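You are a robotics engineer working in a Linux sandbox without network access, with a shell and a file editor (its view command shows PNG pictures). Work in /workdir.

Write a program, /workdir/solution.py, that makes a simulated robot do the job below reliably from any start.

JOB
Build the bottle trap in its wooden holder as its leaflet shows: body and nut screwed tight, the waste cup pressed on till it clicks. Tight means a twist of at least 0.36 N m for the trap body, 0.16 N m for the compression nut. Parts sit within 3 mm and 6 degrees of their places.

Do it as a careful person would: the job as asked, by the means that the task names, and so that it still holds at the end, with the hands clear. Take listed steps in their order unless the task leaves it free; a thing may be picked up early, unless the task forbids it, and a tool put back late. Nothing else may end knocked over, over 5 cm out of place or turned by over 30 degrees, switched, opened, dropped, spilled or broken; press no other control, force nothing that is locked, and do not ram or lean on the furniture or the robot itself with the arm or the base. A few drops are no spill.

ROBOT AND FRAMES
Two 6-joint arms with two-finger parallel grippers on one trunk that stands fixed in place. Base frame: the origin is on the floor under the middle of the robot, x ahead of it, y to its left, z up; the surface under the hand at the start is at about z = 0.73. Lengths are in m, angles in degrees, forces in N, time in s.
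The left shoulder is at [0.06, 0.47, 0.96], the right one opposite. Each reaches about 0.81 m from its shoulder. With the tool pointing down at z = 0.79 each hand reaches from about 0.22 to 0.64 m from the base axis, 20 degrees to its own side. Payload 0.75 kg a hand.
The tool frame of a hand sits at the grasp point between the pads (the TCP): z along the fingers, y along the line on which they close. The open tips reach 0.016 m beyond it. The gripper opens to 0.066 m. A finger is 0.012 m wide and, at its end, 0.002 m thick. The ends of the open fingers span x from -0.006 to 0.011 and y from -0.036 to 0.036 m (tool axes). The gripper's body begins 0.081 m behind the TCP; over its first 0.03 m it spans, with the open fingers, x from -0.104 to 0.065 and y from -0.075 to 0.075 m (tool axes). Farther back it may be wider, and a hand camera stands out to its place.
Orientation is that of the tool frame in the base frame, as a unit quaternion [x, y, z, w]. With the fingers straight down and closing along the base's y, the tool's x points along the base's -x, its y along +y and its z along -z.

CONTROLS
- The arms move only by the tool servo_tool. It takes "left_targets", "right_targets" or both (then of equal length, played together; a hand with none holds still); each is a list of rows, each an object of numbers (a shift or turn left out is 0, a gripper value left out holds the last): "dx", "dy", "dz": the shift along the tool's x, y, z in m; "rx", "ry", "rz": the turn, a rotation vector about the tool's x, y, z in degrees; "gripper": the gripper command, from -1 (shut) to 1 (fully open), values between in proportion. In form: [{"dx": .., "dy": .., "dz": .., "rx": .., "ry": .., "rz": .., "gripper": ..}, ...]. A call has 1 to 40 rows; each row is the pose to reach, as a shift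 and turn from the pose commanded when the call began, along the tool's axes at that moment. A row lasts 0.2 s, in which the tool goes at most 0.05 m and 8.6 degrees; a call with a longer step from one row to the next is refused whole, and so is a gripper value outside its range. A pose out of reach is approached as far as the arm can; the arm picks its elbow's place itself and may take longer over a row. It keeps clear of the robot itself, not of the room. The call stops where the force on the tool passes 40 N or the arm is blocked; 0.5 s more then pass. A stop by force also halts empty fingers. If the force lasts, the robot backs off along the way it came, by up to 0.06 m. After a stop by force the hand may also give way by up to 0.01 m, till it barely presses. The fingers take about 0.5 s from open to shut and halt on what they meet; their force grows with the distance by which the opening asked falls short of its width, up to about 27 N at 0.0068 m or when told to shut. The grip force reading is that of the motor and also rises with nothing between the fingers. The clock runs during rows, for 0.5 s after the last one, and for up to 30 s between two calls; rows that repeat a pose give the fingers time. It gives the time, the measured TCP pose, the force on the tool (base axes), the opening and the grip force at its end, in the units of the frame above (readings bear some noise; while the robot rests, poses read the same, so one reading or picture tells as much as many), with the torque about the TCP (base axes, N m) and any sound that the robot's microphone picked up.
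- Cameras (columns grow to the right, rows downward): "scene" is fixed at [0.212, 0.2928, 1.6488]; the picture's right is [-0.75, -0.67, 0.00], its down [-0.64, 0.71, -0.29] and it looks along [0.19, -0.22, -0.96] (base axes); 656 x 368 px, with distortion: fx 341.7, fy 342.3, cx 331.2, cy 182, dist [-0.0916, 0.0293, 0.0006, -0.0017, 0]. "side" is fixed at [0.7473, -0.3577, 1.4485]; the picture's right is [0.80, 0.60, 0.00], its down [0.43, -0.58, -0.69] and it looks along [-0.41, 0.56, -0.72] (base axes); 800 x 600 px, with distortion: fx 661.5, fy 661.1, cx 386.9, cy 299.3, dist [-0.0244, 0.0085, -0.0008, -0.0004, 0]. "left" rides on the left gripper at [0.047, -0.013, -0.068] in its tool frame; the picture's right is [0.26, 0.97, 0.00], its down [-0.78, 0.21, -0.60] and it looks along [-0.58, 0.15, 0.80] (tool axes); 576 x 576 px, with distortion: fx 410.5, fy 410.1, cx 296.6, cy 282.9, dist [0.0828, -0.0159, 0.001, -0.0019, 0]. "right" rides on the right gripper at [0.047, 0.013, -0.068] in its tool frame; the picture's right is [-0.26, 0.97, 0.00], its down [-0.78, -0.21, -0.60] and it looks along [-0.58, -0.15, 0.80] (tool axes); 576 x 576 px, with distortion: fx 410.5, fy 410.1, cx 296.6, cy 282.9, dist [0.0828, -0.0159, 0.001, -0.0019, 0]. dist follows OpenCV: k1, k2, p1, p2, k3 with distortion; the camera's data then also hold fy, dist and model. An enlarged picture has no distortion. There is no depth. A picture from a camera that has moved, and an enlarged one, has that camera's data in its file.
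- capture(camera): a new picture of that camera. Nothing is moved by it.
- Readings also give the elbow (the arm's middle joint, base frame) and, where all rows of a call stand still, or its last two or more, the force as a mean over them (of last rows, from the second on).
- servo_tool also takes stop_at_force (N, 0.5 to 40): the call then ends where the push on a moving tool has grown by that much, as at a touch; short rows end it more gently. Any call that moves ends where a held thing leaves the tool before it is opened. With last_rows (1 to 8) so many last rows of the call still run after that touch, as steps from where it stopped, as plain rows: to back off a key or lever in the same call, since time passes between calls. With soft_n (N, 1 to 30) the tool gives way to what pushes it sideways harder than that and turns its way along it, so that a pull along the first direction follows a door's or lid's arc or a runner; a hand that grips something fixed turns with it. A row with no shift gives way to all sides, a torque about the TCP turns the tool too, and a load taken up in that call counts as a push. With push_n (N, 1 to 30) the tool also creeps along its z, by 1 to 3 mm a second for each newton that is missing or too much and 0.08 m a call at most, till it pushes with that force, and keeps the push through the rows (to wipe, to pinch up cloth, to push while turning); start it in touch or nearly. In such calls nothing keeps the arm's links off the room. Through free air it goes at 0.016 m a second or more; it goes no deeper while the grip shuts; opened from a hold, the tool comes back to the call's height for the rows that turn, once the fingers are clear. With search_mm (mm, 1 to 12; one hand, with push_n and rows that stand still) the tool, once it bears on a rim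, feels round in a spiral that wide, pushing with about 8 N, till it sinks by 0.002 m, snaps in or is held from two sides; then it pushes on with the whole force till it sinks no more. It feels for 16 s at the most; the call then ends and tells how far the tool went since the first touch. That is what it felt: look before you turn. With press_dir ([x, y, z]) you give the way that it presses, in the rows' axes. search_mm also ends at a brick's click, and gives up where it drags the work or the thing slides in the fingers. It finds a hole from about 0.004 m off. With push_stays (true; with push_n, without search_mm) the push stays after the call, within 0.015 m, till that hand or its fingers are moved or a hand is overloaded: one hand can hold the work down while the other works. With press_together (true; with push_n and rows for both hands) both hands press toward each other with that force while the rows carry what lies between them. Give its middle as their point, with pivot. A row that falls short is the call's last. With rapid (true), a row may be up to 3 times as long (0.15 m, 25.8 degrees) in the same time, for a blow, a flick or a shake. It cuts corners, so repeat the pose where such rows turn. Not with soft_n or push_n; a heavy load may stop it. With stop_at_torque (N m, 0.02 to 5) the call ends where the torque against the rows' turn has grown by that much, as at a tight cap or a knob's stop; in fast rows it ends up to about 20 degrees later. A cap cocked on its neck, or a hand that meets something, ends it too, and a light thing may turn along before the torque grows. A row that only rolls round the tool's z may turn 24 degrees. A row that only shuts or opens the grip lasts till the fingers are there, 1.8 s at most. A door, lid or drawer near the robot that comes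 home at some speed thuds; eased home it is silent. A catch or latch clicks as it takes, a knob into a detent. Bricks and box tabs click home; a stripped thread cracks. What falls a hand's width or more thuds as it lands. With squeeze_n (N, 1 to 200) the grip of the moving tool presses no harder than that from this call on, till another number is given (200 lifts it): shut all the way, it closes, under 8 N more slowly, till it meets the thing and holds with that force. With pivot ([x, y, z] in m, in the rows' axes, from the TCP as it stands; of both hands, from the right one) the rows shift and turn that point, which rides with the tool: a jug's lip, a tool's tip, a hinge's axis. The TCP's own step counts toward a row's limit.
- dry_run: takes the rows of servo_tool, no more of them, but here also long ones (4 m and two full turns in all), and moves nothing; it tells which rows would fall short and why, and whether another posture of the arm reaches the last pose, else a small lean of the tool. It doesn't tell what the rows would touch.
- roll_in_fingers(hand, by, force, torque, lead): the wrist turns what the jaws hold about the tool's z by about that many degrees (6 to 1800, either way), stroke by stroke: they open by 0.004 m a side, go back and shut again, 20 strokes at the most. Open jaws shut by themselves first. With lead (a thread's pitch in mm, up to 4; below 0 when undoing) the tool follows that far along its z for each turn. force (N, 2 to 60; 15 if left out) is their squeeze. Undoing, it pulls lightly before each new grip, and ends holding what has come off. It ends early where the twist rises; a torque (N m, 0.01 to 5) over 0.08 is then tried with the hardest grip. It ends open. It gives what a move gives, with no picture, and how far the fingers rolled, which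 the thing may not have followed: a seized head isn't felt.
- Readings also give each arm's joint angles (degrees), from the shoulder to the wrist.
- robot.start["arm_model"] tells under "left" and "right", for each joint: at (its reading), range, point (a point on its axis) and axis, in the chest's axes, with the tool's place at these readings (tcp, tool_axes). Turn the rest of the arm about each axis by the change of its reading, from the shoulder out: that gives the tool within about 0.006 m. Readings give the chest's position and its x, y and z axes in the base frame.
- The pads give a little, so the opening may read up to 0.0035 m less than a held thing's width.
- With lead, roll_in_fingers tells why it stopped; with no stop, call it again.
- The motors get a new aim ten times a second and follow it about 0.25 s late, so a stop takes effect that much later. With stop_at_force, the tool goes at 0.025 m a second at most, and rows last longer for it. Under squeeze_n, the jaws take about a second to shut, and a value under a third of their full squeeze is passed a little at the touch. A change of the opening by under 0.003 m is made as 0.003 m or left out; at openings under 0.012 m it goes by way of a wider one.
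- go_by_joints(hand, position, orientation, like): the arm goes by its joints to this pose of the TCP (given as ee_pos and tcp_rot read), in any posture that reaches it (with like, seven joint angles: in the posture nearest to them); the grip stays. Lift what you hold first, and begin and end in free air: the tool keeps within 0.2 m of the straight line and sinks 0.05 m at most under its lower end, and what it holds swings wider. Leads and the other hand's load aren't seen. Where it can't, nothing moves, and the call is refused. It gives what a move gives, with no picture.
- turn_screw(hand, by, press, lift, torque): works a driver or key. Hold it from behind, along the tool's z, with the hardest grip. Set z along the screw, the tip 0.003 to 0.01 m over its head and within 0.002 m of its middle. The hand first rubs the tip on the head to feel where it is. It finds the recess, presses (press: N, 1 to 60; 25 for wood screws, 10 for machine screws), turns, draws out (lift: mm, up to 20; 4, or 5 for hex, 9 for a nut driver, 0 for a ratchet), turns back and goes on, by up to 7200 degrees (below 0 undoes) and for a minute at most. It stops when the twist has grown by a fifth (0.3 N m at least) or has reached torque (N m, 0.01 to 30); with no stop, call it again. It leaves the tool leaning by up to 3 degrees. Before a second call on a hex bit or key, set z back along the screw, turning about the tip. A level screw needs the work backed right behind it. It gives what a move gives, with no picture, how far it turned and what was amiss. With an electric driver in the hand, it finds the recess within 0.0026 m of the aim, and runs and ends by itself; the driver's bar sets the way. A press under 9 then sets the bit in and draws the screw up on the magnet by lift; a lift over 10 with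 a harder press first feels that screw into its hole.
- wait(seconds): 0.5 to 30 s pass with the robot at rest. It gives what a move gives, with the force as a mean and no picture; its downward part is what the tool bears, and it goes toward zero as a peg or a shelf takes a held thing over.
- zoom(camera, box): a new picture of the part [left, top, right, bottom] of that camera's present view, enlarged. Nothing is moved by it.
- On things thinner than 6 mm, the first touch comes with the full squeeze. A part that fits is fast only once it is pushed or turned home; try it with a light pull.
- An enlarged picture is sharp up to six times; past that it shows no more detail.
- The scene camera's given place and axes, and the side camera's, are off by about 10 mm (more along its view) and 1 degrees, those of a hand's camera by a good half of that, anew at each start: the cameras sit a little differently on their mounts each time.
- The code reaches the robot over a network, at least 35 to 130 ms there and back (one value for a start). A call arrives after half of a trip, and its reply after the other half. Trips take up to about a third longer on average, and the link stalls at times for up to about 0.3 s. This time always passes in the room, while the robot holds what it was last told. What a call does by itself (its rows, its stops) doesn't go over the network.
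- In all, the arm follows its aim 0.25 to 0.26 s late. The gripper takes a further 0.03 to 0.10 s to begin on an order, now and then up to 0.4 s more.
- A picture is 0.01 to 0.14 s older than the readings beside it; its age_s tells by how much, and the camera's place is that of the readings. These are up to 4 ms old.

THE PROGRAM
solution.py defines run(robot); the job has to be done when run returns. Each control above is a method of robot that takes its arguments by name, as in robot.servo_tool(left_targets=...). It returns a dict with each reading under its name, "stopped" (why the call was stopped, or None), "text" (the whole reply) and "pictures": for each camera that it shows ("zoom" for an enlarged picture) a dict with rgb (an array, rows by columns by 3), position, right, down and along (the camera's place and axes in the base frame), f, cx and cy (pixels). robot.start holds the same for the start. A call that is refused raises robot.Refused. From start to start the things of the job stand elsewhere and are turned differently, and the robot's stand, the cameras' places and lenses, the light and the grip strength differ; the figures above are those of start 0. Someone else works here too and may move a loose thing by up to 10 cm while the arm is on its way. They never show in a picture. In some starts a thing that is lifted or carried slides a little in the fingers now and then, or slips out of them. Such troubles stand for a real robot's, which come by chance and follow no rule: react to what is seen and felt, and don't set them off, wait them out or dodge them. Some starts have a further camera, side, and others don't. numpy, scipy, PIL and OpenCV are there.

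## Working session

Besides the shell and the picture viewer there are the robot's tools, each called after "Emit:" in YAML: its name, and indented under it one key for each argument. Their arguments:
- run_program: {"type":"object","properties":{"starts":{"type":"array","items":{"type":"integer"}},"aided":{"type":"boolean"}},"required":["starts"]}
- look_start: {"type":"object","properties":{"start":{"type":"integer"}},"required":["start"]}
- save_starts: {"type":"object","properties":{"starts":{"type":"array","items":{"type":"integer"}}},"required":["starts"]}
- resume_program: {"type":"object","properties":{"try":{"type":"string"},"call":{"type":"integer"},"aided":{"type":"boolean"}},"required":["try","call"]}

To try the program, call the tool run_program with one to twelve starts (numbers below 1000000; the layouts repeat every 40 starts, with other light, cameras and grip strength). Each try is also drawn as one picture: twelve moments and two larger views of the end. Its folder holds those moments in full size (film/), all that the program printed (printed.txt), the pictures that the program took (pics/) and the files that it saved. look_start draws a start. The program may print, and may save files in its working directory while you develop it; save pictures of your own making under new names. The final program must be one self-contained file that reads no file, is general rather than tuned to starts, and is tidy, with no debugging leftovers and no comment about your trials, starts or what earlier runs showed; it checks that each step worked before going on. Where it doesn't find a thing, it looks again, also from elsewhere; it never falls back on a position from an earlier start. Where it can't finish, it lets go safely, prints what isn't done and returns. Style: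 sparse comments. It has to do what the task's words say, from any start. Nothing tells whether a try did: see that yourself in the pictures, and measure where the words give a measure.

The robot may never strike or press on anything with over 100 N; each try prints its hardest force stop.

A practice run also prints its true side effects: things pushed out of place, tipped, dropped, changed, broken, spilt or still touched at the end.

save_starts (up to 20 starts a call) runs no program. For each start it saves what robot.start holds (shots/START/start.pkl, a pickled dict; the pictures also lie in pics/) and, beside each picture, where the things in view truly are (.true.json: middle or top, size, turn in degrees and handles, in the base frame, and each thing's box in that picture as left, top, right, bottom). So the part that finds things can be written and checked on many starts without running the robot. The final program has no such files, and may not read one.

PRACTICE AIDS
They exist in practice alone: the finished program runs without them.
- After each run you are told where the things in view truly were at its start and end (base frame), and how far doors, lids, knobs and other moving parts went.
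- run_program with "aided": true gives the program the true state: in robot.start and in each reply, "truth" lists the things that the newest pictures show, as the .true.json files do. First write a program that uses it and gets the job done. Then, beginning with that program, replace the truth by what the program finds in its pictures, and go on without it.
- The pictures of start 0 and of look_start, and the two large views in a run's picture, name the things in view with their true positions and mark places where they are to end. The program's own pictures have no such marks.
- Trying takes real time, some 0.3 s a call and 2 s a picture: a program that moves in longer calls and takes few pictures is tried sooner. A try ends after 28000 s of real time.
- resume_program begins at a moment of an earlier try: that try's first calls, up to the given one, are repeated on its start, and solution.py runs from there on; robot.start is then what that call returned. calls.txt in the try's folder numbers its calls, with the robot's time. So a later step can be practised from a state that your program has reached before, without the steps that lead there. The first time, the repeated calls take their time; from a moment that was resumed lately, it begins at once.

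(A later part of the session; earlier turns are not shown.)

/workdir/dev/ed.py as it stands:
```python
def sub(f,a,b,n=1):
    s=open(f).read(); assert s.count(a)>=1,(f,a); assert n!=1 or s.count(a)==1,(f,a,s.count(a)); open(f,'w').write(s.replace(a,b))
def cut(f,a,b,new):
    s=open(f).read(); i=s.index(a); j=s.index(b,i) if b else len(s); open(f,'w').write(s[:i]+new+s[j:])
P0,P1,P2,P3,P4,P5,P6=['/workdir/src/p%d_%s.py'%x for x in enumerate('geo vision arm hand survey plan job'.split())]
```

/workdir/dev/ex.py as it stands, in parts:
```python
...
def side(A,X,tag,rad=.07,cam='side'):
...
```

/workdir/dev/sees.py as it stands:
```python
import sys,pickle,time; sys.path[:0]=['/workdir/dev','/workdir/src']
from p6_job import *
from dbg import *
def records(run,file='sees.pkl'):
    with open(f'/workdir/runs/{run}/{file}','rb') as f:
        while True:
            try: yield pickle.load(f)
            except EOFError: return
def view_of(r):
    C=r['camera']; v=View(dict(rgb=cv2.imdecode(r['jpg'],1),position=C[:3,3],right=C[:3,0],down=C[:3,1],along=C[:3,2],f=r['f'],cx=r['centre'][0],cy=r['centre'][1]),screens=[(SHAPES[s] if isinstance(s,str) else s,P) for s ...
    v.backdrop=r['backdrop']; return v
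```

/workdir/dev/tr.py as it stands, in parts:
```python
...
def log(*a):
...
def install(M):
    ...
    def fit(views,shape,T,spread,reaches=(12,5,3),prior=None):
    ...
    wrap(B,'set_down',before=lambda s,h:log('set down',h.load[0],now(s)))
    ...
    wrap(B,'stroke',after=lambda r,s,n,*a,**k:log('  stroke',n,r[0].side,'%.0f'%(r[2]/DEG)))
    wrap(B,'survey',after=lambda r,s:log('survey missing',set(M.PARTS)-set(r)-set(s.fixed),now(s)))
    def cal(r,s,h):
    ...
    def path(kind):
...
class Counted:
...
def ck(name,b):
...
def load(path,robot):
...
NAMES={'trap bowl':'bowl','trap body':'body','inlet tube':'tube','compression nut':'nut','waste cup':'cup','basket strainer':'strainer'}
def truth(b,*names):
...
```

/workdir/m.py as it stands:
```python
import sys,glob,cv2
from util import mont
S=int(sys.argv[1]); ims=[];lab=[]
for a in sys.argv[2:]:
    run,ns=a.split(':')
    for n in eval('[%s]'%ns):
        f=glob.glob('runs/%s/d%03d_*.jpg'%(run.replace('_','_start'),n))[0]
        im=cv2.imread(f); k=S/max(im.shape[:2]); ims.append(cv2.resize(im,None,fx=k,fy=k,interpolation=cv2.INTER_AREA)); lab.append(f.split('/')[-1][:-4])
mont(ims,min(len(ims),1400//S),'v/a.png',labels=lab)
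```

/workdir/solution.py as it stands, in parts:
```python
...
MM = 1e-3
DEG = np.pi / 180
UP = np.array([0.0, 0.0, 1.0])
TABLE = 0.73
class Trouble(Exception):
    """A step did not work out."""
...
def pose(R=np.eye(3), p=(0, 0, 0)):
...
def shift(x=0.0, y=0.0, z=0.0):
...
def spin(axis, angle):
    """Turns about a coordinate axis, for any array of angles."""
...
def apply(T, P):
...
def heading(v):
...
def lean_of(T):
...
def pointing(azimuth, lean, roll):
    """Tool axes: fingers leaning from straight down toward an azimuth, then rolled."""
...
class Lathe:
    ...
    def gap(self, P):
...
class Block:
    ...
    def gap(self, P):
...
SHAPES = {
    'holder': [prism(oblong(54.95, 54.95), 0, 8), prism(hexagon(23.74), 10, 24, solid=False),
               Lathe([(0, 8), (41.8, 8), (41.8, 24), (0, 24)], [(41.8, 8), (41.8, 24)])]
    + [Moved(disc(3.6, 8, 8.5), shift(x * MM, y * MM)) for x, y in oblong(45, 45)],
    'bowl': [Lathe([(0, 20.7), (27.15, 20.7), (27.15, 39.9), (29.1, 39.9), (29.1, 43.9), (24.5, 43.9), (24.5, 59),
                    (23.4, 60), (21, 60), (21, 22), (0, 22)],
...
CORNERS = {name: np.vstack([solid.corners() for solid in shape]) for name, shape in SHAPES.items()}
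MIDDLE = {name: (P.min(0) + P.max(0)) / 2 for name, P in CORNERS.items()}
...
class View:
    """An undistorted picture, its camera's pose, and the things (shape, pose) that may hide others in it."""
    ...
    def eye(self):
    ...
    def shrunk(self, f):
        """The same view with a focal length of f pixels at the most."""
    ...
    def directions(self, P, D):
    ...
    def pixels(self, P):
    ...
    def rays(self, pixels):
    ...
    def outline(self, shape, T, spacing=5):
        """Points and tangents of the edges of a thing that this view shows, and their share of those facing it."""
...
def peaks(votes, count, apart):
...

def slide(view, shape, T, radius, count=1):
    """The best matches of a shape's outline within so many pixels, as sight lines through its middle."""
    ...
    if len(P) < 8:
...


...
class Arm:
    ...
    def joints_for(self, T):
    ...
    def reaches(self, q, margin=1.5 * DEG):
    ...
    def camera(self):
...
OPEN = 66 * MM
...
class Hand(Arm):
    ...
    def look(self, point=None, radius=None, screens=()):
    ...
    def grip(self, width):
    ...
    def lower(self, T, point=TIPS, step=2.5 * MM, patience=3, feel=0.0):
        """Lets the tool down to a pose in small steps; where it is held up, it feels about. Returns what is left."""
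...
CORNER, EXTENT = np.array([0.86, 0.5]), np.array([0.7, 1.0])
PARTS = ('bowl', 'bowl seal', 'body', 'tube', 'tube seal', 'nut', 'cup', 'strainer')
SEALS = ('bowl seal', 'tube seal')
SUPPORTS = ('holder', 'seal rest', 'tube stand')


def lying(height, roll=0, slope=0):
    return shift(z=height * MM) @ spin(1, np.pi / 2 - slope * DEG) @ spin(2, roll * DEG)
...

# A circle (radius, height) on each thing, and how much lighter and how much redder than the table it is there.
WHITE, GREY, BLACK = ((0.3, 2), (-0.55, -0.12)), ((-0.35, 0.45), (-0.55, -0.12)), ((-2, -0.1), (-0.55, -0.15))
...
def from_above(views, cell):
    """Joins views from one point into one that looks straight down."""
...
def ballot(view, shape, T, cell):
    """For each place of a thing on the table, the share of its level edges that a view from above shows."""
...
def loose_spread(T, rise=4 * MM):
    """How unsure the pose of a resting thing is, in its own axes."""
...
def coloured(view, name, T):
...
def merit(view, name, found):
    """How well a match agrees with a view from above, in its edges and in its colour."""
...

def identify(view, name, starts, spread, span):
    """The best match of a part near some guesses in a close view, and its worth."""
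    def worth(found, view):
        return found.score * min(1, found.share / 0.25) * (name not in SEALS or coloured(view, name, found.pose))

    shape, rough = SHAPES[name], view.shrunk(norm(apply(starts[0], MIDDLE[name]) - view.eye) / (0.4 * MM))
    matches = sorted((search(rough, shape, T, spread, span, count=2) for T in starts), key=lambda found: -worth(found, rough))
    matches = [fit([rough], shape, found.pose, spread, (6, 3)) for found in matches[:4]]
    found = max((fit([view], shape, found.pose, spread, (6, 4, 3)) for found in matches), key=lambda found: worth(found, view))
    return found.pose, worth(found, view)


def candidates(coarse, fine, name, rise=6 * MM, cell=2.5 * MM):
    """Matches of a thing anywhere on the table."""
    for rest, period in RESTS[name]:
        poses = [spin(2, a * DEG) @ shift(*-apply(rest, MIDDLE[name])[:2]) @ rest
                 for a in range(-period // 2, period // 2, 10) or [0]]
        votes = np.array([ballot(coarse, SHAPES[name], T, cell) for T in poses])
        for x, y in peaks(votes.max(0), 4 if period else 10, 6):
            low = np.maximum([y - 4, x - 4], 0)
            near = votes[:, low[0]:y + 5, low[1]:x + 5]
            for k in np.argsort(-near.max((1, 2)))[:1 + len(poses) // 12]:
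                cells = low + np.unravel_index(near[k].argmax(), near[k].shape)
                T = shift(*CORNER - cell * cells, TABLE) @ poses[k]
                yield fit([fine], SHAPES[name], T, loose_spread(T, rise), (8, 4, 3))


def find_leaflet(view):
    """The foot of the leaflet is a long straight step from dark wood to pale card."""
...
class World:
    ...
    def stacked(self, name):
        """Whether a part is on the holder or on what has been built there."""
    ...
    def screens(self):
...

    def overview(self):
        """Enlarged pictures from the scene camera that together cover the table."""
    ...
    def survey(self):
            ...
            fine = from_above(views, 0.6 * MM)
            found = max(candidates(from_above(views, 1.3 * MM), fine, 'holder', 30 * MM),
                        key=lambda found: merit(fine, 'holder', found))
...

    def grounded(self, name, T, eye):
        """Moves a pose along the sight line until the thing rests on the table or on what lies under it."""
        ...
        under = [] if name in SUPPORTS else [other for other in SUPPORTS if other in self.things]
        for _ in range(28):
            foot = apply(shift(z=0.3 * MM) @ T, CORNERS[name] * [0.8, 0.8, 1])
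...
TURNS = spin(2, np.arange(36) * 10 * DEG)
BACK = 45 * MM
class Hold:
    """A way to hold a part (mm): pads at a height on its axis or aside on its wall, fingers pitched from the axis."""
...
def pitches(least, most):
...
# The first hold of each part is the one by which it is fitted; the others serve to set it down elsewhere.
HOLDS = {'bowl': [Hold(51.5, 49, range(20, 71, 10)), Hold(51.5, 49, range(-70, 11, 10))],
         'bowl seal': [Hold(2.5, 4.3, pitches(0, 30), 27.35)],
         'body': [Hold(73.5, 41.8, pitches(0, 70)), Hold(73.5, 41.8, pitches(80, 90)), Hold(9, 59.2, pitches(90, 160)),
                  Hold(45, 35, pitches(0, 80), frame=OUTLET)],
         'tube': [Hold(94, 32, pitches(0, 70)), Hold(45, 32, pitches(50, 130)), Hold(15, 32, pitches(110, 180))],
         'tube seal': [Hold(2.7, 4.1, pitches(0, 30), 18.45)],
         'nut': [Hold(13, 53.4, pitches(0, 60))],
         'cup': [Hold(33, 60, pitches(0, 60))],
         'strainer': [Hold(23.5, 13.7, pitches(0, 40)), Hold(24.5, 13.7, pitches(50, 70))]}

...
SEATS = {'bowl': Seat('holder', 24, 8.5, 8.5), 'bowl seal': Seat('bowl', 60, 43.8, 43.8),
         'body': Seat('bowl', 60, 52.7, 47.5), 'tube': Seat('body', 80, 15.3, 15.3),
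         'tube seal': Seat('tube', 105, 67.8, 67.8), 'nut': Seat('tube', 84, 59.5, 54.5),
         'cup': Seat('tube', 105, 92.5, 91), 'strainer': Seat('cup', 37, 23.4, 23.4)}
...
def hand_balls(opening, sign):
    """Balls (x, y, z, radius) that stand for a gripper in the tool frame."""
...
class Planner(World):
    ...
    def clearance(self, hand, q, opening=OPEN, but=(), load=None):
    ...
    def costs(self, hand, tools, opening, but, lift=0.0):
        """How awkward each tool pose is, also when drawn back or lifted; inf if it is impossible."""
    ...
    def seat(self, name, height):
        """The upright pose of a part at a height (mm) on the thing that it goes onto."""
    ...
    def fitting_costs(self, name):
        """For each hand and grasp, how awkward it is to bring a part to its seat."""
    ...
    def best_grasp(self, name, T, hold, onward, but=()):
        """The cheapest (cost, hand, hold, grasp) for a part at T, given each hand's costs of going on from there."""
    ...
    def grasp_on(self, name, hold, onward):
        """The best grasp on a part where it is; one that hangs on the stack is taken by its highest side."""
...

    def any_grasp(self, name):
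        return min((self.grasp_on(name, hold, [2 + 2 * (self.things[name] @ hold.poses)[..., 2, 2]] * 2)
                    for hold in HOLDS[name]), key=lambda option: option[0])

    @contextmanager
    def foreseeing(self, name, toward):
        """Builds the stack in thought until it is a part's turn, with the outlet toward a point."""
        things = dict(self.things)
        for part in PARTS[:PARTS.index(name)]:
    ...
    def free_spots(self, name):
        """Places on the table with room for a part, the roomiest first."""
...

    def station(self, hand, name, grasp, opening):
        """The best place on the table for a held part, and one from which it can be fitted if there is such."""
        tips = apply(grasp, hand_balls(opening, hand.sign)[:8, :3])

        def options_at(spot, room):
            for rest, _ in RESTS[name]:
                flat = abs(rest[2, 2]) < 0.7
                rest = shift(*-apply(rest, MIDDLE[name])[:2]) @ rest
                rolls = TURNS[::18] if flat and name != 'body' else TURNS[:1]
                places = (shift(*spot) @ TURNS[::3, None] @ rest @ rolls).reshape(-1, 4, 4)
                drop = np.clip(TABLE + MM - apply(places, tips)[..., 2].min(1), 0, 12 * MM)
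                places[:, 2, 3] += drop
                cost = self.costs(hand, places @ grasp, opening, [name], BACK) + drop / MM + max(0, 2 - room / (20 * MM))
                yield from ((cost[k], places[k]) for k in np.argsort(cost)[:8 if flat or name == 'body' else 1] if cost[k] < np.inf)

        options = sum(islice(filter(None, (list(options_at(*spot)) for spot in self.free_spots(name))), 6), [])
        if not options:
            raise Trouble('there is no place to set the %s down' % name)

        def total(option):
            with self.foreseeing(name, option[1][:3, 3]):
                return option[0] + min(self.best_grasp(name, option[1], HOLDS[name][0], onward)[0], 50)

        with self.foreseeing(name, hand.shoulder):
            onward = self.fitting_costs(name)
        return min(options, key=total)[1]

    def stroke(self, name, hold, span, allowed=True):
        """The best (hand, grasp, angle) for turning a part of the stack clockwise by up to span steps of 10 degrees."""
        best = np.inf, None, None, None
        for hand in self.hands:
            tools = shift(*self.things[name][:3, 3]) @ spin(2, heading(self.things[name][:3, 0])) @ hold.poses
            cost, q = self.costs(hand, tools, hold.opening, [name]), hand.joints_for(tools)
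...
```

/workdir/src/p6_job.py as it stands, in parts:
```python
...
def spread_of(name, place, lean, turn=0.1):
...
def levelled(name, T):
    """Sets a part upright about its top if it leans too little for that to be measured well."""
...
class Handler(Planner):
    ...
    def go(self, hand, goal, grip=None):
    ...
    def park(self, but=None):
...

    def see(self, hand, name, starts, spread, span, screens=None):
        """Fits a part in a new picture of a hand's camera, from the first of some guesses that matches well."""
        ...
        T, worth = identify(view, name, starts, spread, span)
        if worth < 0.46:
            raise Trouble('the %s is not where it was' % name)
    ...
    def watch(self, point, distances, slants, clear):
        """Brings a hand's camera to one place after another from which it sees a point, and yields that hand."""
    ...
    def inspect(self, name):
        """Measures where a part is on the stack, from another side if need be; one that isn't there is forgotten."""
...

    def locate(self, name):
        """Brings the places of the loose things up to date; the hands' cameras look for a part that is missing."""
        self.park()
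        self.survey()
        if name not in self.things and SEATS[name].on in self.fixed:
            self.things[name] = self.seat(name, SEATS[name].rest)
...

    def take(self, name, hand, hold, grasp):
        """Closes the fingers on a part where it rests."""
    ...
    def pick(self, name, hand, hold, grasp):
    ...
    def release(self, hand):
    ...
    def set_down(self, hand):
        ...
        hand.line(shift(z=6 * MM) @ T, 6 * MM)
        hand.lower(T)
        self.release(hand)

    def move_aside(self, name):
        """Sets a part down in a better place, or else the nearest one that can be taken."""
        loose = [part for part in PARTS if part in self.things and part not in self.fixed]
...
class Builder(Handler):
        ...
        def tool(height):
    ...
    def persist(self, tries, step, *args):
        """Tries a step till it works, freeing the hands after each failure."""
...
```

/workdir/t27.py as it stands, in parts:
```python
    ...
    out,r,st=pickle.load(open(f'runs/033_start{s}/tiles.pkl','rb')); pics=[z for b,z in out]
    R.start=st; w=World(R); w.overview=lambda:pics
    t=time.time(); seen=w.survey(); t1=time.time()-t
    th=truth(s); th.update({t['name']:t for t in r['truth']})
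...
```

```bash
cd /workdir && cat t42.py; cat util.py; grep -c . runs/066_start18/calls.txt; grep -n -i "stop" runs/066_start18/calls.txt | head -5 | cut -c1-200; sed -n '100,125p' runs/065_start14/calls.txt | cut -c1-150; nproc
```

```text
import sys,glob,re; sys.path[:0]=['dev','src']
from sees import *
from util import truth
def turned(view,name,T,span):
    view.screens.append((SHAPES[name][:1],T))
    F=[fit([view],SHAPES[name][1:],T@spin(2,a*DEG),[0.2*MM]*3+[1e-3,1e-3,0.1],(4,3)) for a in range(-span,span,6)]
    view.screens.pop()
    ang=lambda f:heading((inv(T)@f.pose)[:3,0])/DEG
    b=max(F,key=lambda f:f.score*min(1,f.count/30)); o=max([f.score*min(1,f.count/30) for f in F if abs(wrap(ang(f)-ang(b),60 if name=='bowl' else 360))>8]+[0])
    return ang(b),b.score,b.count,o
name=sys.argv[1]
for d in sorted(glob.glob('runs/%s*/sees.pkl'%sys.argv[2])):
    run=d.split('/')[1]; s=int(run.split('start')[1]); o=[]
    for r in records(run):
        if r['name']!=name or r['T'] is None: continue
        if name=='bowl':
            if len(o)>=4: break
            T=r['T']; a,sc,n,ot=turned(view_of(r),name,T,30); y=heading(T[:3,0])/DEG+a
            ref=truth(s)['trap bowl']['yaw']-30 if len(o)<3 else 0
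            o.append('%s %4.0f %.2f/%.2f n%-3d'%(r['caller'][:2],wrap(y-ref,60),sc,ot,n))
        else:
            T=r['starts'][0]; S=r['T']@spin(2,heading((inv(r['T'])@T)[:3,0])); a,sc,n,ot=turned(view_of(r),name,S,42)
            o.append('%s %.0f(%.0f) %.2f/%.2f n%d'%(r['caller'][:2],a,heading((inv(T)@r['T'])[:3,0])/DEG,sc,ot,n))
    if o: print(run[:3],s,' | '.join(o))
import json,glob,os,pickle,numpy as np,cv2
def mont(ims,cols,path,scale=1.0,labels=None):
    ims=[cv2.resize(i,None,fx=scale,fy=scale,interpolation=cv2.INTER_AREA if scale<1 else cv2.INTER_CUBIC) if scale!=1 else i.copy() for i in ims]
    ims=[cv2.cvtColor(i,cv2.COLOR_GRAY2BGR) if i.ndim==2 else i for i in ims]
    h=max(i.shape[0] for i in ims); w=max(i.shape[1] for i in ims)
    rows=(len(ims)+cols-1)//cols
    o=np.zeros((rows*h,cols*w,3),np.uint8)
    for j,im in enumerate(ims):
        if labels is not None: cv2.putText(im,str(labels[j]),(4,18),0,0.6,(0,255,255),2)
        o[(j//cols)*h:(j//cols)*h+im.shape[0],(j%cols)*w:(j%cols)*w+im.shape[1]]=im
    cv2.imwrite(path,o)
def start(s): return pickle.load(open(f'shots/{s}/start.pkl','rb'))
def truth(s):
    th={}
    for f in glob.glob(f'shots/{s}/pics/*.true.json'):
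        for t in json.load(open(f))['things']: th[t['name']]=t
    return th
def bgr(p): return cv2.cvtColor(p['rgb'],cv2.COLOR_RGB2BGR)
def plots(series,cols,path,W=420,H=300):
    """series: list of (title,[(x,y,colour,line)])"""
    ims=[]
    for title,ss in series:
        im=np.full((H,W,3),255,'u1'); X=np.concatenate([s[0] for s in ss]); Y=np.concatenate([s[1] for s in ss])
        x0,x1,y0,y1=X.min(),X.max()+1e-9,Y.min(),Y.max()+1e-9
        f=lambda x,y:(int(45+(x-x0)/(x1-x0)*(W-55)),int(H-20-(y-y0)/(y1-y0)*(H-45)))
        for lo,hi,ax in((x0,x1,0),(y0,y1,1)):
            st=10**np.floor(np.log10((hi-lo)/3)); st*=5 if (hi-lo)/st>16 else 2 if (hi-lo)/st>8 else 1
            for t in np.arange(np.ceil(lo/st),hi/st)*st:
                a,b=(f(t,y0),f(t,y1)) if ax==0 else (f(x0,t),f(x1,t)); cv2.line(im,a,b,(225,225,225))
                cv2.putText(im,'%g'%round(t,6),(a[0]-10,H-5) if ax==0 else (2,a[1]+4),0,.38,(0,0,0))
        for s in ss:
            P=[f(x,y) for x,y in zip(s[0],s[1])]; c=s[2] if len(s)>2 else (200,0,0)
            for p in P: cv2.circle(im,p,2,c,-1)
            if len(s)>3: cv2.polylines(im,[np.array(P)],False,c)
        cv2.putText(im,title,(50,15),0,.5,(0,0,0)); ims.append(im)
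    mont(ims,cols,path)
922
100 242.4 s servo_tool
101 243.3 s servo_tool
102 244.3 s servo_tool
103 245.2 s servo_tool
104 246.2 s servo_tool
105 247.2 s servo_tool
106 248.3 s servo_tool
107 250.7 s servo_tool
108 251.8 s servo_tool
109 251.9 s zoom
110 256.1 s servo_tool
111 256.9 s go_by_joints
112 257.9 s servo_tool
113 258.8 s servo_tool
114 266.0 s servo_tool
115 266.8 s go_by_joints
116 266.8 s zoom
117 266.9 s zoom
118 266.9 s zoom
119 267.0 s zoom
120 267.1 s zoom
121 267.1 s zoom
122 272.9 s servo_tool
123 273.9 s servo_tool
124 273.9 s zoom
125 281.3 s servo_tool
2
```

```bash
cd /workdir && cat > e.py <<'EOF'
import sys; sys.path[:0]=['dev']
from ed import *
cut(P4,"def lying(","# A circle (radius",'''def resting(name, lean=0, roll=0):
    """The pose of a thing that touches the table with its axis leaning, its middle over the origin."""
    T = spin(1, lean * DEG) @ spin(2, roll * DEG) @ shift(*-MIDDLE[name])
    return shift(z=-apply(T, CORNERS[name])[:, 2].min()) @ T


def around_axis(T, period, step):
    return [spin(2, angle * DEG) @ T for angle in np.arange(-period / 2, period / 2, step)] or [T]


# The usual ways in which a thing rests on the table, each with the turn after which it looks the same.
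RESTS = {name: [(resting(name), 0)] for name in SHAPES}
RESTS.update({name: [(resting(name), period)] for name, period in zip(SUPPORTS, (180, 180, 90))})
RESTS['body'] = [(resting('body', lean, roll), 360) for lean, roll in ((0, 0), (90, 77), (90, -77))]
RESTS['tube'].append((resting('tube', 86.5), 360))


def attitudes(name):
    """For each lean of its axis, the poses in which a part that has fallen may lie."""
    for lean in (0, 20, 45) if name in SEALS else (0, 20, 45, 68, 86, 110, 131, 155, 180):
        count = 24 if name == 'body' else round(24 * np.sin(lean * DEG))
        for roll in (77, -77) if name == 'body' and lean % 180 else (0,):
            yield around_axis(resting(name, lean, roll), 360 * bool(count), 360 / max(count, 1))


''')
cut(P4,"def identify(","def find_leaflet",'''def identify(view, name, starts, spread, span):
    """The best match of a part near some guesses in a close view, and its worth."""
    def worth(found, view):
        return found.score * min(1, found.share / 0.25) * (name not in SEALS or coloured(view, name, found.pose))

    shape, rough = SHAPES[name], view.shrunk(norm(apply(starts[0], MIDDLE[name]) - view.eye) / (0.4 * MM))
    if len(starts) > 40:
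        starts = sorted(starts, key=lambda T: -slide(rough, shape, T, span)[0].max())[:30]
    matches = sorted((search(rough, shape, T, spread, span, count=2) for T in starts), key=lambda found: -worth(found, rough))
    matches = [fit([rough], shape, found.pose, spread, (6, 3)) for found in matches[:4]]
    found = max((fit([view], shape, found.pose, spread, (6, 4, 3)) for found in matches), key=lambda found: worth(found, view))
    return found.pose, worth(found, view)


def candidates(coarse, fine, name, families=None, rise=6 * MM, cell=2.5 * MM):
    """Matches of a thing anywhere on the table, in some families of poses or else in its usual ones."""
    for poses in families or [around_axis(rest, period, 10) for rest, period in RESTS[name]]:
        votes = np.array([ballot(coarse, SHAPES[name], T, cell) for T in poses])
        for x, y in peaks(votes.max(0), 4 if len(poses) > 1 else 10, 6):
            low = np.maximum([y - 4, x - 4], 0)
            near = votes[:, low[0]:y + 5, low[1]:x + 5]
            for k in np.argsort(-near.max((1, 2)))[:1 + len(poses) // 12]:
                cells = low + np.unravel_index(near[k].argmax(), near[k].shape)
                T = shift(*CORNER - cell * cells, TABLE) @ poses[k]
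                yield fit([fine], SHAPES[name], T, loose_spread(T, rise), (8, 4, 3))


''')
sub(P4,"candidates(from_above(views, 1.3 * MM), fine, 'holder', 30 * MM)","candidates(from_above(views, 1.3 * MM), fine, 'holder', rise=30 * MM)")
cut(P1,"def slide(",None,'''def slide(view, shape, T, span):
    """How well a shape's outline matches the picture at each shift of up to span, and the outline's middle."""
    P, D, _ = view.outline(shape, T, 6)
    radius = int(span * view.f / norm(T[:3, 3] - view.eye)) + 2
    votes = np.zeros((2 * radius + 1, 2 * radius + 1), np.float32)
    if len(P) < 8:
        return votes, T[:3, 3]
    ridges = np.pad(view.ridges, [(0, 0), (radius, radius), (radius, radius)])
    for k, (x, y) in zip(view.directions(P, D), np.round(view.pixels(P)).astype(int)):
        votes += ridges[k, y:y + 2 * radius + 1, x:x + 2 * radius + 1]
    return votes / len(P), P.mean(0)


def search(view, shape, T, spread, span, count=3):
    """Fits a shape that may be up to span away from T, sideways in the view."""
    votes, middle = slide(view, shape, T, span)
    sight, starts = middle - view.eye, [T]
    for peak in peaks(votes, count * bool(votes.any()), 8):
        ray = view.rays(view.pixels(middle) + peak - len(votes) // 2)
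        starts.append(shift(*ray * norm(sight) - sight) @ T)
    return max((fit([view], shape, S, spread) for S in starts), key=lambda found: found.score)
''')
cut(P4,"    def overview(","    def grounded(",'''    def usual(self, name):
        """Whether a thing is known to rest on the table in one of its usual ways."""
        return (name in self.things and not self.stacked(name)
                and any(abs(lean_of(self.things[name]) - lean_of(rest)) < 12 * DEG for rest, _ in RESTS[name]))

    def overview(self, width):
        """Enlarged pictures from the scene camera that together cover the table to either side of the holder."""
        view = View(self.lens, self.camera)
        middle = self.things.get('holder', np.eye(4))[1, 3]
        x, y = np.mgrid[0.2:0.76:0.02, -width:width + 0.01:0.02]
        u = np.clip(view.pixels(np.c_[x.ravel(), y.ravel() + middle, 0 * x.ravel() + TABLE]), 0, view.size)
        box = view.size / np.clip((view.eye[2] - TABLE) / view.f / (0.6 * MM), 1, 6)
        columns, rows = (np.linspace(low, high - size, int((high - low) / size / 0.97) + 1)
                         for low, high, size in zip(u.min(0), u.max(0), box))
        return [self.robot.zoom(camera='scene', box=np.r_[a, b, [a, b] + box].tolist())['pictures']['zoom']
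                for a in columns for b in rows if ((u > [a, b]) & (u < [a, b] + box)).all(1).sum() > 3]

    def scene(self, pictures):
        return [View(picture, self.camera, self.screens()) for picture in pictures]

    def first_survey(self):
        pictures = self.overview(0.46)
        fine, coarse = (from_above(self.scene(pictures), cell) for cell in (0.6 * MM, 1.3 * MM))
        found = max(candidates(coarse, fine, 'holder', rise=30 * MM), key=lambda found: merit(fine, 'holder', found))
        found = fit([fine], SHAPES['holder'], found.pose, [0.03] * 3 + [0.012, 0.012, 0.05], (6, 4, 3))
        if merit(fine, 'holder', found) < 0.55:
            raise Trouble('the holder is not to be seen')
        place = found.pose[:3, 3] + self.camera[:3, 2] * (TABLE - found.pose[2, 3]) / self.camera[2, 2]
        self.things = {'holder': shift(*place) @ spin(2, heading(found.pose[:3, 0]))}
        self.camera = self.things['holder'] @ inv(found.pose) @ self.camera
        self.take_in(self.scene(pictures), LOOSE)

    def survey(self):
        return self.take_in(self.scene(self.overview(0.36)), [name for name in LOOSE if name not in PARTS or self.usual(name)])

    def cover(self, mask, view, name, T):
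        cv2.fillConvexPoly(mask, cv2.convexHull(view.pixels(apply(T, CORNERS[name])).astype(np.int32)), 1)

    def take_in(self, views, names):
        """Places those of some loose things that the views show in a usual pose, and returns their names."""
        fine, coarse = from_above(views, 0.6 * MM), from_above(views, 1.3 * MM)
        if 'leaflet' not in self.things and find_leaflet(coarse) is not None:
            self.things['leaflet'] = find_leaflet(coarse)
        matches, seen, taken = [], {}, np.zeros_like(fine.valid)
        for name in names:
            T = self.things.get(name)
            found = [] if T is None else [fit([fine], SHAPES[name], T, loose_spread(T), (8, 4, 3))]
            if not found or merit(fine, name, found[0]) < 0.66:
                found += candidates(coarse, fine, name)
            matches += [(merit(fine, name, match), name, match.pose) for match in found]
        for name in self.things.keys() - {'leaflet', *SUPPORTS, *names}:
            if not self.stacked(name):
                self.cover(taken, fine, name, self.things[name])
        for score, name, T in sorted(matches, key=lambda match: -match[0] - 0.3 * (match[1] in PARTS)):
            middle = apply(T, MIDDLE[name])
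            x, y = np.clip(fine.pixels(middle), 0, fine.size - 1).astype(int)
            barred = any(self.gap(middle[None], other) < 0 for other in ('leaflet', 'holder') if other in self.things)
            if score > 0.54 and name not in seen and not barred and (name in SUPPORTS or not taken[y, x]):
                seen[name] = T
                if name not in SUPPORTS:
                    self.cover(taken, fine, name, T)
        for name in sorted(seen, key=lambda name: name not in SUPPORTS):
            self.things[name] = self.grounded(name, seen[name], fine.eye)
        return set(seen)

    def leads(self, views, name, least):
        """Places, the likeliest first, where the views show what may be a part that lies anyhow."""
        fine, coarse = from_above(views, 0.6 * MM), from_above(views, 1.3 * MM)
        for view in fine, coarse:
            taken = np.zeros_like(view.valid)
            for other in self.things.keys() - set(SUPPORTS):
                self.cover(taken, view, other, self.things[other])
            view.valid[cv2.dilate(taken, np.ones((3, 3))) > 0] = 0
        matches = [(merit(fine, name, found), found.pose) for found in candidates(coarse, fine, name, attitudes(name))]
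        places = []
        for score, T in sorted(matches, key=lambda match: -match[0]):
            middle = apply(T, MIDDLE[name])
            if score > least and all(norm(middle - place) > 40 * MM for place in places):
                places.append(middle)
                yield self.grounded(name, T, fine.eye)

''')
sub(P4,"SUPPORTS = ('holder', 'seal rest', 'tube stand')\n","SUPPORTS = ('holder', 'seal rest', 'tube stand')\nLOOSE = [name for name in SHAPES if name not in ('holder', 'leaflet')]\n")
sub(P4,"for _ in range(28):","for _ in range(50):")
# planning
sub(P5,"'bowl': [Hold(51.5, 49, range(20, 71, 10)), Hold(51.5, 49, range(-70, 11, 10))],","'bowl': [Hold(51.5, 49, range(20, 71, 10)), Hold(51.5, 49, range(-70, 11, 10)), Hold(30, 54.3, pitches(90, 150))],")
sub(P5,"'nut': [Hold(13, 53.4, pitches(0, 60))],","'nut': [Hold(13, 53.4, pitches(0, 60)), Hold(12, 53.4, pitches(70, 150))],")
sub(P5,"'cup': [Hold(33, 60, pitches(0, 60))],","'cup': [Hold(33, 60, pitches(0, 60)), Hold(7.5, 39, pitches(80, 150))],")
sub(P5,"Hold(24.5, 13.7, pitches(50, 70))]}","Hold(24.5, 13.7, pitches(50, 90)), Hold(5.6, 47, pitches(70, 130))]}\n\n# Other leans (degrees) in which a part can be let go, so that it ends upright or on its side.\nSIDEWAYS = {'bowl': (84.2,), 'nut': (90,), 'cup': (68.2, 85), 'strainer': (30, 50)}")
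cut(P5,"    def any_grasp(","    @contextmanager",'''    def any_grasp(self, name):
        """The best grasp for moving a part: from above, and with the fingers toward the part's foot if that can be."""
        def awkward(hold):
            return 2 + 2 * (self.things[name] @ hold.poses)[..., 2, 2] + 1.5 * (1 + hold.poses[..., 2, 2]) ** 2

        return min((self.grasp_on(name, hold, [awkward(hold)] * 2) for hold in HOLDS[name]), key=lambda option: option[0])

''')
cut(P5,"    def station(","    def stroke(",'''    def station(self, hand, name, grasp, opening):
        """The best place on the table for a held part, and one from which it can be fitted if there is such."""
        tips = apply(grasp, hand_balls(opening, hand.sign)[:8, :3])

        def options_at(spot, room, rests):
            for rest in rests:
                turning = lean_of(rest) > DEG or name == 'body'
                rolls = TURNS[::18] if turning and name != 'body' else TURNS[:1]
                places = (shift(*spot) @ TURNS[::3, None] @ rest @ rolls).reshape(-1, 4, 4)
                drop = np.clip(TABLE + MM - apply(places, tips)[..., 2].min(1), 0, 12 * MM)
                places[:, 2, 3] += drop
                cost = self.costs(hand, places @ grasp, opening, [name], BACK) + drop / MM + max(0, 2 - room / (20 * MM))
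                cost += lean_of(rest) + 4 * (lean_of(rest) > DEG and name in SIDEWAYS)
                yield from ((cost[k], places[k]) for k in np.argsort(cost)[:8 if turning else 1] if cost[k] < np.inf)

        def options(rests):
            return sum(islice(filter(None, (list(options_at(*spot, rests)) for spot in self.free_spots(name))), 6), [])

        def total(option):
            with self.foreseeing(name, option[1][:3, 3]):
                return option[0] + min(self.best_grasp(name, option[1], HOLDS[name][0], onward)[0], 50)

        plumb = resting(name, lean_of(grasp @ spin(1, np.pi)) / DEG, -heading(grasp[:3, 2]) / DEG)
        choice = (options([rest for rest, _ in RESTS[name]] + [resting(name, lean) for lean in SIDEWAYS.get(name, ())])
                  or options([plumb]))
        if not choice:
            raise Trouble('there is no place to set the %s down' % name)
        with self.foreseeing(name, hand.shoulder):
            onward = self.fitting_costs(name)
        return min(choice, key=total)[1]

''')
cut(P6,"    def locate(","    def take(",'''    def examine(self, name, leads):
        """Looks closely at the places where a lost part may be, till it shows at one of them and how it lies."""
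        for T in leads:
            middle = apply(T, MIDDLE[name])
            starts = [T] + [shift(*middle - apply(S, MIDDLE[name])) @ S for poses in attitudes(name) for S in poses]
            self.things[name] = T
            with suppress(Trouble):
                for hand in islice(self.watch(middle, (0.16, 0.21), (10, 40), 35 * MM), 2):
                    with suppress(Trouble):
                        found = self.see(hand, name, starts, spread_of(name, 4, 8, 0.3), 20 * MM, least=0.58)[0]
                        self.things[name] = levelled(name, found)
                        return True
            del self.things[name]
        return False

    def seek(self, name):
        """Looks for a lost part: on the table, on the stack, and then with the hands' cameras all over."""
        self.park()
        if self.examine(name, list(islice(self.leads(self.scene(self.overview(0.46)), name, 0.36), 3))):
            return
        if SEATS[name].on in self.fixed:
            self.things[name] = self.seat(name, SEATS[name].rest)
            with suppress(Trouble):
                return self.inspect(name)
            self.things.pop(name, None)
        for aside, x in product((0, 0.17, -0.17, 0.34, -0.34), (0.36, 0.58)):
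            with suppress(Trouble):
                point = np.array([x, self.things['holder'][1, 3] + aside, TABLE])
                for hand in islice(self.watch(point, (0.3, 0.36), (0, 35), 70 * MM), 1):
                    if self.examine(name, list(islice(self.leads([hand.look(screens=self.screens())], name, 0.42), 2))):
                        return

    def locate(self, name):
        """Brings the places of the loose things up to date."""
        self.park()
        self.survey()
        for part in PARTS:
            if part not in self.things:
                self.seek(part)
        if name not in self.things:
            raise Trouble('the %s is nowhere to be seen' % name)

''')
sub(P6,"def see(self, hand, name, starts, spread, span, screens=None):","def see(self, hand, name, starts, spread, span, screens=None, least=0.46):")
sub(P6,"if worth < 0.46:","if worth < least:")
sub(P6,"""        hand.lower(T)
        self.release(hand)
""","""        hand.lower(T)
        self.release(hand)
        if not self.usual(name):
            del self.things[name]
""")
sub(P6,"""        self.survey()
        for hand in self.hands:""","""        self.first_survey()
        for hand in self.hands:""")
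EOF
python e.py && cat > dev/drop.py <<'EOF'
import sys; sys.path[:0]=['/workdir/dev','/workdir/src']
import tr, p6_job as M, pickle
from p6_job import *
def run(robot):
    tr.install(M); robot=tr.Counted(robot); robot.calls=CALL
    job=tr.load('/workdir/runs/CKPT.pkl',robot); rng=np.random.default_rng(SEED)
    def drop(name):
        job.locate(name)
        cost,hand,hold,grasp=job.any_grasp(name)
        if cost==np.inf: tr.log('no grasp',name); return
        job.pick(name,hand,hold,grasp)
        spots=list(islice(job.free_spots(name),5))
        for _ in range(200):
            p=spots[rng.integers(len(spots))][0]+rng.uniform(0.07,0.13)*UP
            T=shift(*p)@pointing(rng.uniform(-3,3),rng.uniform(20,85)*DEG,rng.uniform(-3,3)); q=hand.joints_for(T)
            if hand.reaches(q,8*DEG) and job.clearance(hand,q[None],OPEN,[name],hand.load)[0]>0.015: break
        job.go(hand,q); tr.log('DROP',name,'lean %.0f'%(lean_of(hand.tool@hand.load[1])/DEG))
        hand.load=None; hand.grip(OPEN); job.park(); tr.truth(job,name)
        pickle.dump((name,job.overview(0.46),dict(job.things),job.camera,robot.capture(camera='scene').get('truth')),open('drops.pkl','ab'))
        job.locate(name); T=job.things[name]
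        tr.log('FOUND',name,apply(T,MIDDLE[name])*1e3,'lean %.0f'%(lean_of(T)/DEG)); tr.truth(job,name)
    for name in NAMES:
        job.persist(2,drop,name)
    tr.ck('dropped',job)
EOF
cat > D.sh <<'EOF'
#!/bin/bash
c=$(grep "^checkpoint $2 call" runs/$1/log.txt | tail -1 | awk '{print $NF}')
sed "s#CKPT#$1/$2#; s/CALL/$c/; s/SEED/$3/; s/NAMES/'$4'.split(',')/" dev/drop.py > solution.py; echo call $c
EOF
chmod +x D.sh; sed -i "s/    wrap(B,'take_in',after=.*/    wrap(B,'seek',before=lambda s,n:log('seek',n,now(s)),after=lambda r,s,n:log('  sought',n,n in s.things,now(s)))/; s/set(M.PARTS)-set(r)-set(s.fixed)/set(M.PARTS)-set(r)-set(s.fixed)/" dev/tr.py
sed -i 's/w.overview=lambda:pics/w.overview=lambda x:pics/; s/seen=w.survey()/seen=w.first_survey()/' t27.py; python t27.py 'range(3)'; ./D.sh 065_start16 cal 1 'nut,cup,strainer,bowl,body,tube,bowl seal,tube seal'
```

```text
0 10.2 miss set() {} bowl 0.74/0.39 bowl seal 0.96/0.37 body 0.77/0.66 tube 0.78/0.48 tube seal 0.88/0.42 nut 0.76/0.40 cup 0.87/0.50 strainer 0.92/0.55
1 9.9 miss set() {} bowl 0.77/0.33 bowl seal 0.93/0.53 body 0.79/0.68 tube 0.81/0.44 tube seal 0.84/0.35 nut 0.80/0.34 cup 0.85/0.47 strainer 0.92/0.49
2 9.9 miss set() {} bowl 0.73/0.31 bowl seal 0.91/0.34 body 0.75/0.34 tube 0.83/0.51 tube seal 0.88/0.39 nut 0.77/0.45 cup 0.87/0.47 strainer 0.90/0.51
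call 78
```

Emit:
resume_program:
  try: "065_start16"
  call: 78
  aided: true

```text
start 16: the program ran to its end; ended at 696 s after 608 calls; force stops 0; side effects: none; picture: runs/067_start16/film.png
truly, at the start (base frame, m): trap bowl middle [0.509, 0.148, 0.76], turned 122.0 degrees; bowl seal middle [0.33, 0.05, 0.746], turned -97.0 degrees; inlet tube middle [0.573, -0.02, 0.782], turned 70.0 degrees; tube seal middle [0.32, -0.029, 0.747], turned -97.0 degrees; basket strainer middle [0.303, 0.15, 0.744], turned 77.0 degrees; trap body middle [0.455, -0.155, 0.756], turned 130.0 degrees; compression nut middle [0.438, -0.274, 0.742], turned 176.0 degrees; waste cup middle [0.318, -0.191, 0.749], turned 6.0 degrees; soap tank middle [0.36, 0.26, 0.753], turned -90.0 degrees; drip dish middle [0.445, 0.26, 0.738], turned -90.0 degrees; seal rest middle [0.326, 0.015, 0.737], turned -7.0 degrees; bristle head middle [0.54, 0.26, 0.749], turned -90.0 degrees; tank cap middle [0.615, 0.26, 0.739], turned -90.0 degrees; tube stand middle [0.575, -0.185, 0.747], turned -90.0 degrees
truly, at the end (base frame, m): trap bowl middle [0.388, -0.086, 0.758], turned -161.0 degrees; bowl seal middle [0.605, 0.087, 0.732], turned 134.0 degrees; inlet tube middle [0.472, 0.157, 0.749], turned 58.0 degrees; tube seal middle [0.329, 0.204, 0.733], turned -58.0 degrees; basket strainer middle [0.633, 0.042, 0.744], turned 48.0 degrees; trap body middle [0.327, -0.269, 0.756], turned 130.0 degrees; compression nut middle [0.488, -0.244, 0.742], turned -98.0 degrees; waste cup middle [0.643, -0.321, 0.755], turned -126.0 degrees; soap tank middle [0.36, 0.26, 0.753], turned -90.0 degrees; drip dish middle [0.445, 0.26, 0.738], turned -90.0 degrees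; bristle head middle [0.54, 0.26, 0.749], turned -90.0 degrees; seal rest middle [0.327, 0.015, 0.737], turned -7.0 degrees; tank cap middle [0.615, 0.26, 0.739], turned -90.0 degrees; plate divider middle [0.425, -0.63, 0.778], turned -90.0 degrees; plate divider middle [0.465, -0.63, 0.778], turned -90.0 degrees; green tea towel middle [0.451, 0.609, 0.754], its own corners [[0.445, 0.627, 0.733], [0.539, 0.499, 0.745], [0.37, 0.534, 0.733], [0.411, 0.742, 0.733]], 23% lying open
```

```bash
cd /workdir && grep "DROP\|TRUE\|FOUND\|examine\|!!\|seek\|inspect" runs/067_start16/log.txt | cut -c1-190
```

```text
DROP nut lean 46
   TRUE compression nut [0.488, -0.244, 0.742] yaw -98.0 tilt 0 [0.73, 0.754]
seek nut t=244 c=138
  see examine nut d [ -0.2   0.3   0.6  -0.3   0.5 134.8] at [ 470.7 -246.5  730.7] lean 0.4 0.78 768 sh 1.00 #4 tone 0.61 -0.14
FOUND nut [ 470.7 -246.3  742.7] lean 0
   TRUE compression nut [0.488, -0.244, 0.742] yaw -98.0 tilt 0 [0.73, 0.754]
DROP cup lean 38
   TRUE waste cup [0.643, -0.321, 0.755] yaw -126.0 tilt 68 [0.709, 0.801]
seek cup t=303 c=215
  see examine cup d [-0.7  0.6 -0.6  0.  -0.4  0. ] at [ 608.3 -318.1  748.5] lean 67.7 0.79 422 sh 1.00 #8 tone 0.02 -0.11
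FOUND cup [ 624.9 -325.1  755.9] lean 68
   TRUE waste cup [0.643, -0.321, 0.755] yaw -126.0 tilt 68 [0.709, 0.801]
DROP strainer lean 70
   TRUE basket strainer [0.633, 0.042, 0.744] yaw 48.0 tilt 0 [0.73, 0.759]
seek strainer t=360 c=290
  see examine strainer d [ -4.7   2.   28.7  -0.  179.9   0.2] at [619.1  39.8 730.1] lean 0.1 0.87 355 sh 1.00 #12 tone -0.50 -0.38
FOUND strainer [619.1  39.8 744.5] lean 0
   TRUE basket strainer [0.633, 0.042, 0.744] yaw 48.0 tilt 0 [0.73, 0.759]
DROP bowl lean 44
   TRUE trap bowl [0.388, -0.086, 0.758] yaw -161.0 tilt 84 [0.717, 0.799]
seek bowl t=421 c=365
  see examine bowl d [  2.3   1.4  61.  179.4   0.1   0.3] at [ 381.2 -115.2  754.7] lean 83.8 0.64 722 sh 1.00 #16 tone 0.60 -0.14
FOUND bowl [372.9 -86.5 757.9] lean 84
   TRUE trap bowl [0.388, -0.086, 0.758] yaw -161.0 tilt 84 [0.717, 0.799]
DROP body lean 107
   TRUE trap body [0.327, -0.269, 0.756] yaw 130.0 tilt 90 [0.719, 0.794]
seek body t=481 c=441
  see examine body d [ 0.1  0.6  0.7 -0.2  0.1  0.6] at [ 285.9 -303.3  759.8] lean 90.1 0.73 703 sh 1.00 #20 tone 0.44 -0.13
FOUND body [ 309.6 -269.2  757.3] lean 90
   TRUE trap body [0.327, -0.269, 0.756] yaw 130.0 tilt 90 [0.719, 0.794]
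DROP tube lean 90
   TRUE inlet tube [0.472, 0.157, 0.749] yaw 58.0 tilt 87 [0.724, 0.774]
seek tube t=558 c=517
  see examine tube d [ 0.9  0.3  1.2 -0.2 -0.3  0. ] at [511.3 154.7 745.2] lean 86.1 0.71 420 sh 1.00 #24 tone 0.18 -0.38
FOUND tube [458.9 155.8 748.7] lean 86
   TRUE inlet tube [0.472, 0.157, 0.749] yaw 58.0 tilt 87 [0.724, 0.774]
DROP bowl seal lean 39
   TRUE bowl seal [0.605, 0.087, 0.732] yaw 134.0 tilt 0 [0.73, 0.734]
seek bowl seal t=622 c=593
  see examine bowl seal d [-1.   0.5 -0.6 -0.1  0.2  0. ] at [591.7  85.  729.5] lean 0.3 0.86 613 sh 1.00 #28 tone -0.48 -0.40
FOUND bowl seal [591.8  85.  731.5] lean 0
   TRUE bowl seal [0.605, 0.087, 0.732] yaw 134.0 tilt 0 [0.73, 0.734]
DROP tube seal lean 49
   TRUE tube seal [0.329, 0.204, 0.733] yaw -58.0 tilt 0 [0.73, 0.736]
seek tube seal t=684 c=670
  see examine tube seal d [  3.7  -0.9  -6.2 -17.  -16.4  88.8] at [316.2 203.8 729.7] lean 1.3 0.90 463 sh 1.00 #32 tone 0.07 -1.08
FOUND tube seal [316.3 203.9 732.7] lean 0
   TRUE tube seal [0.329, 0.204, 0.733] yaw -58.0 tilt 0 [0.73, 0.736]
```

```bash
cd /workdir && python m.py 460 067_16:4,8,12,16,20,24
```

```text
(no output)
```

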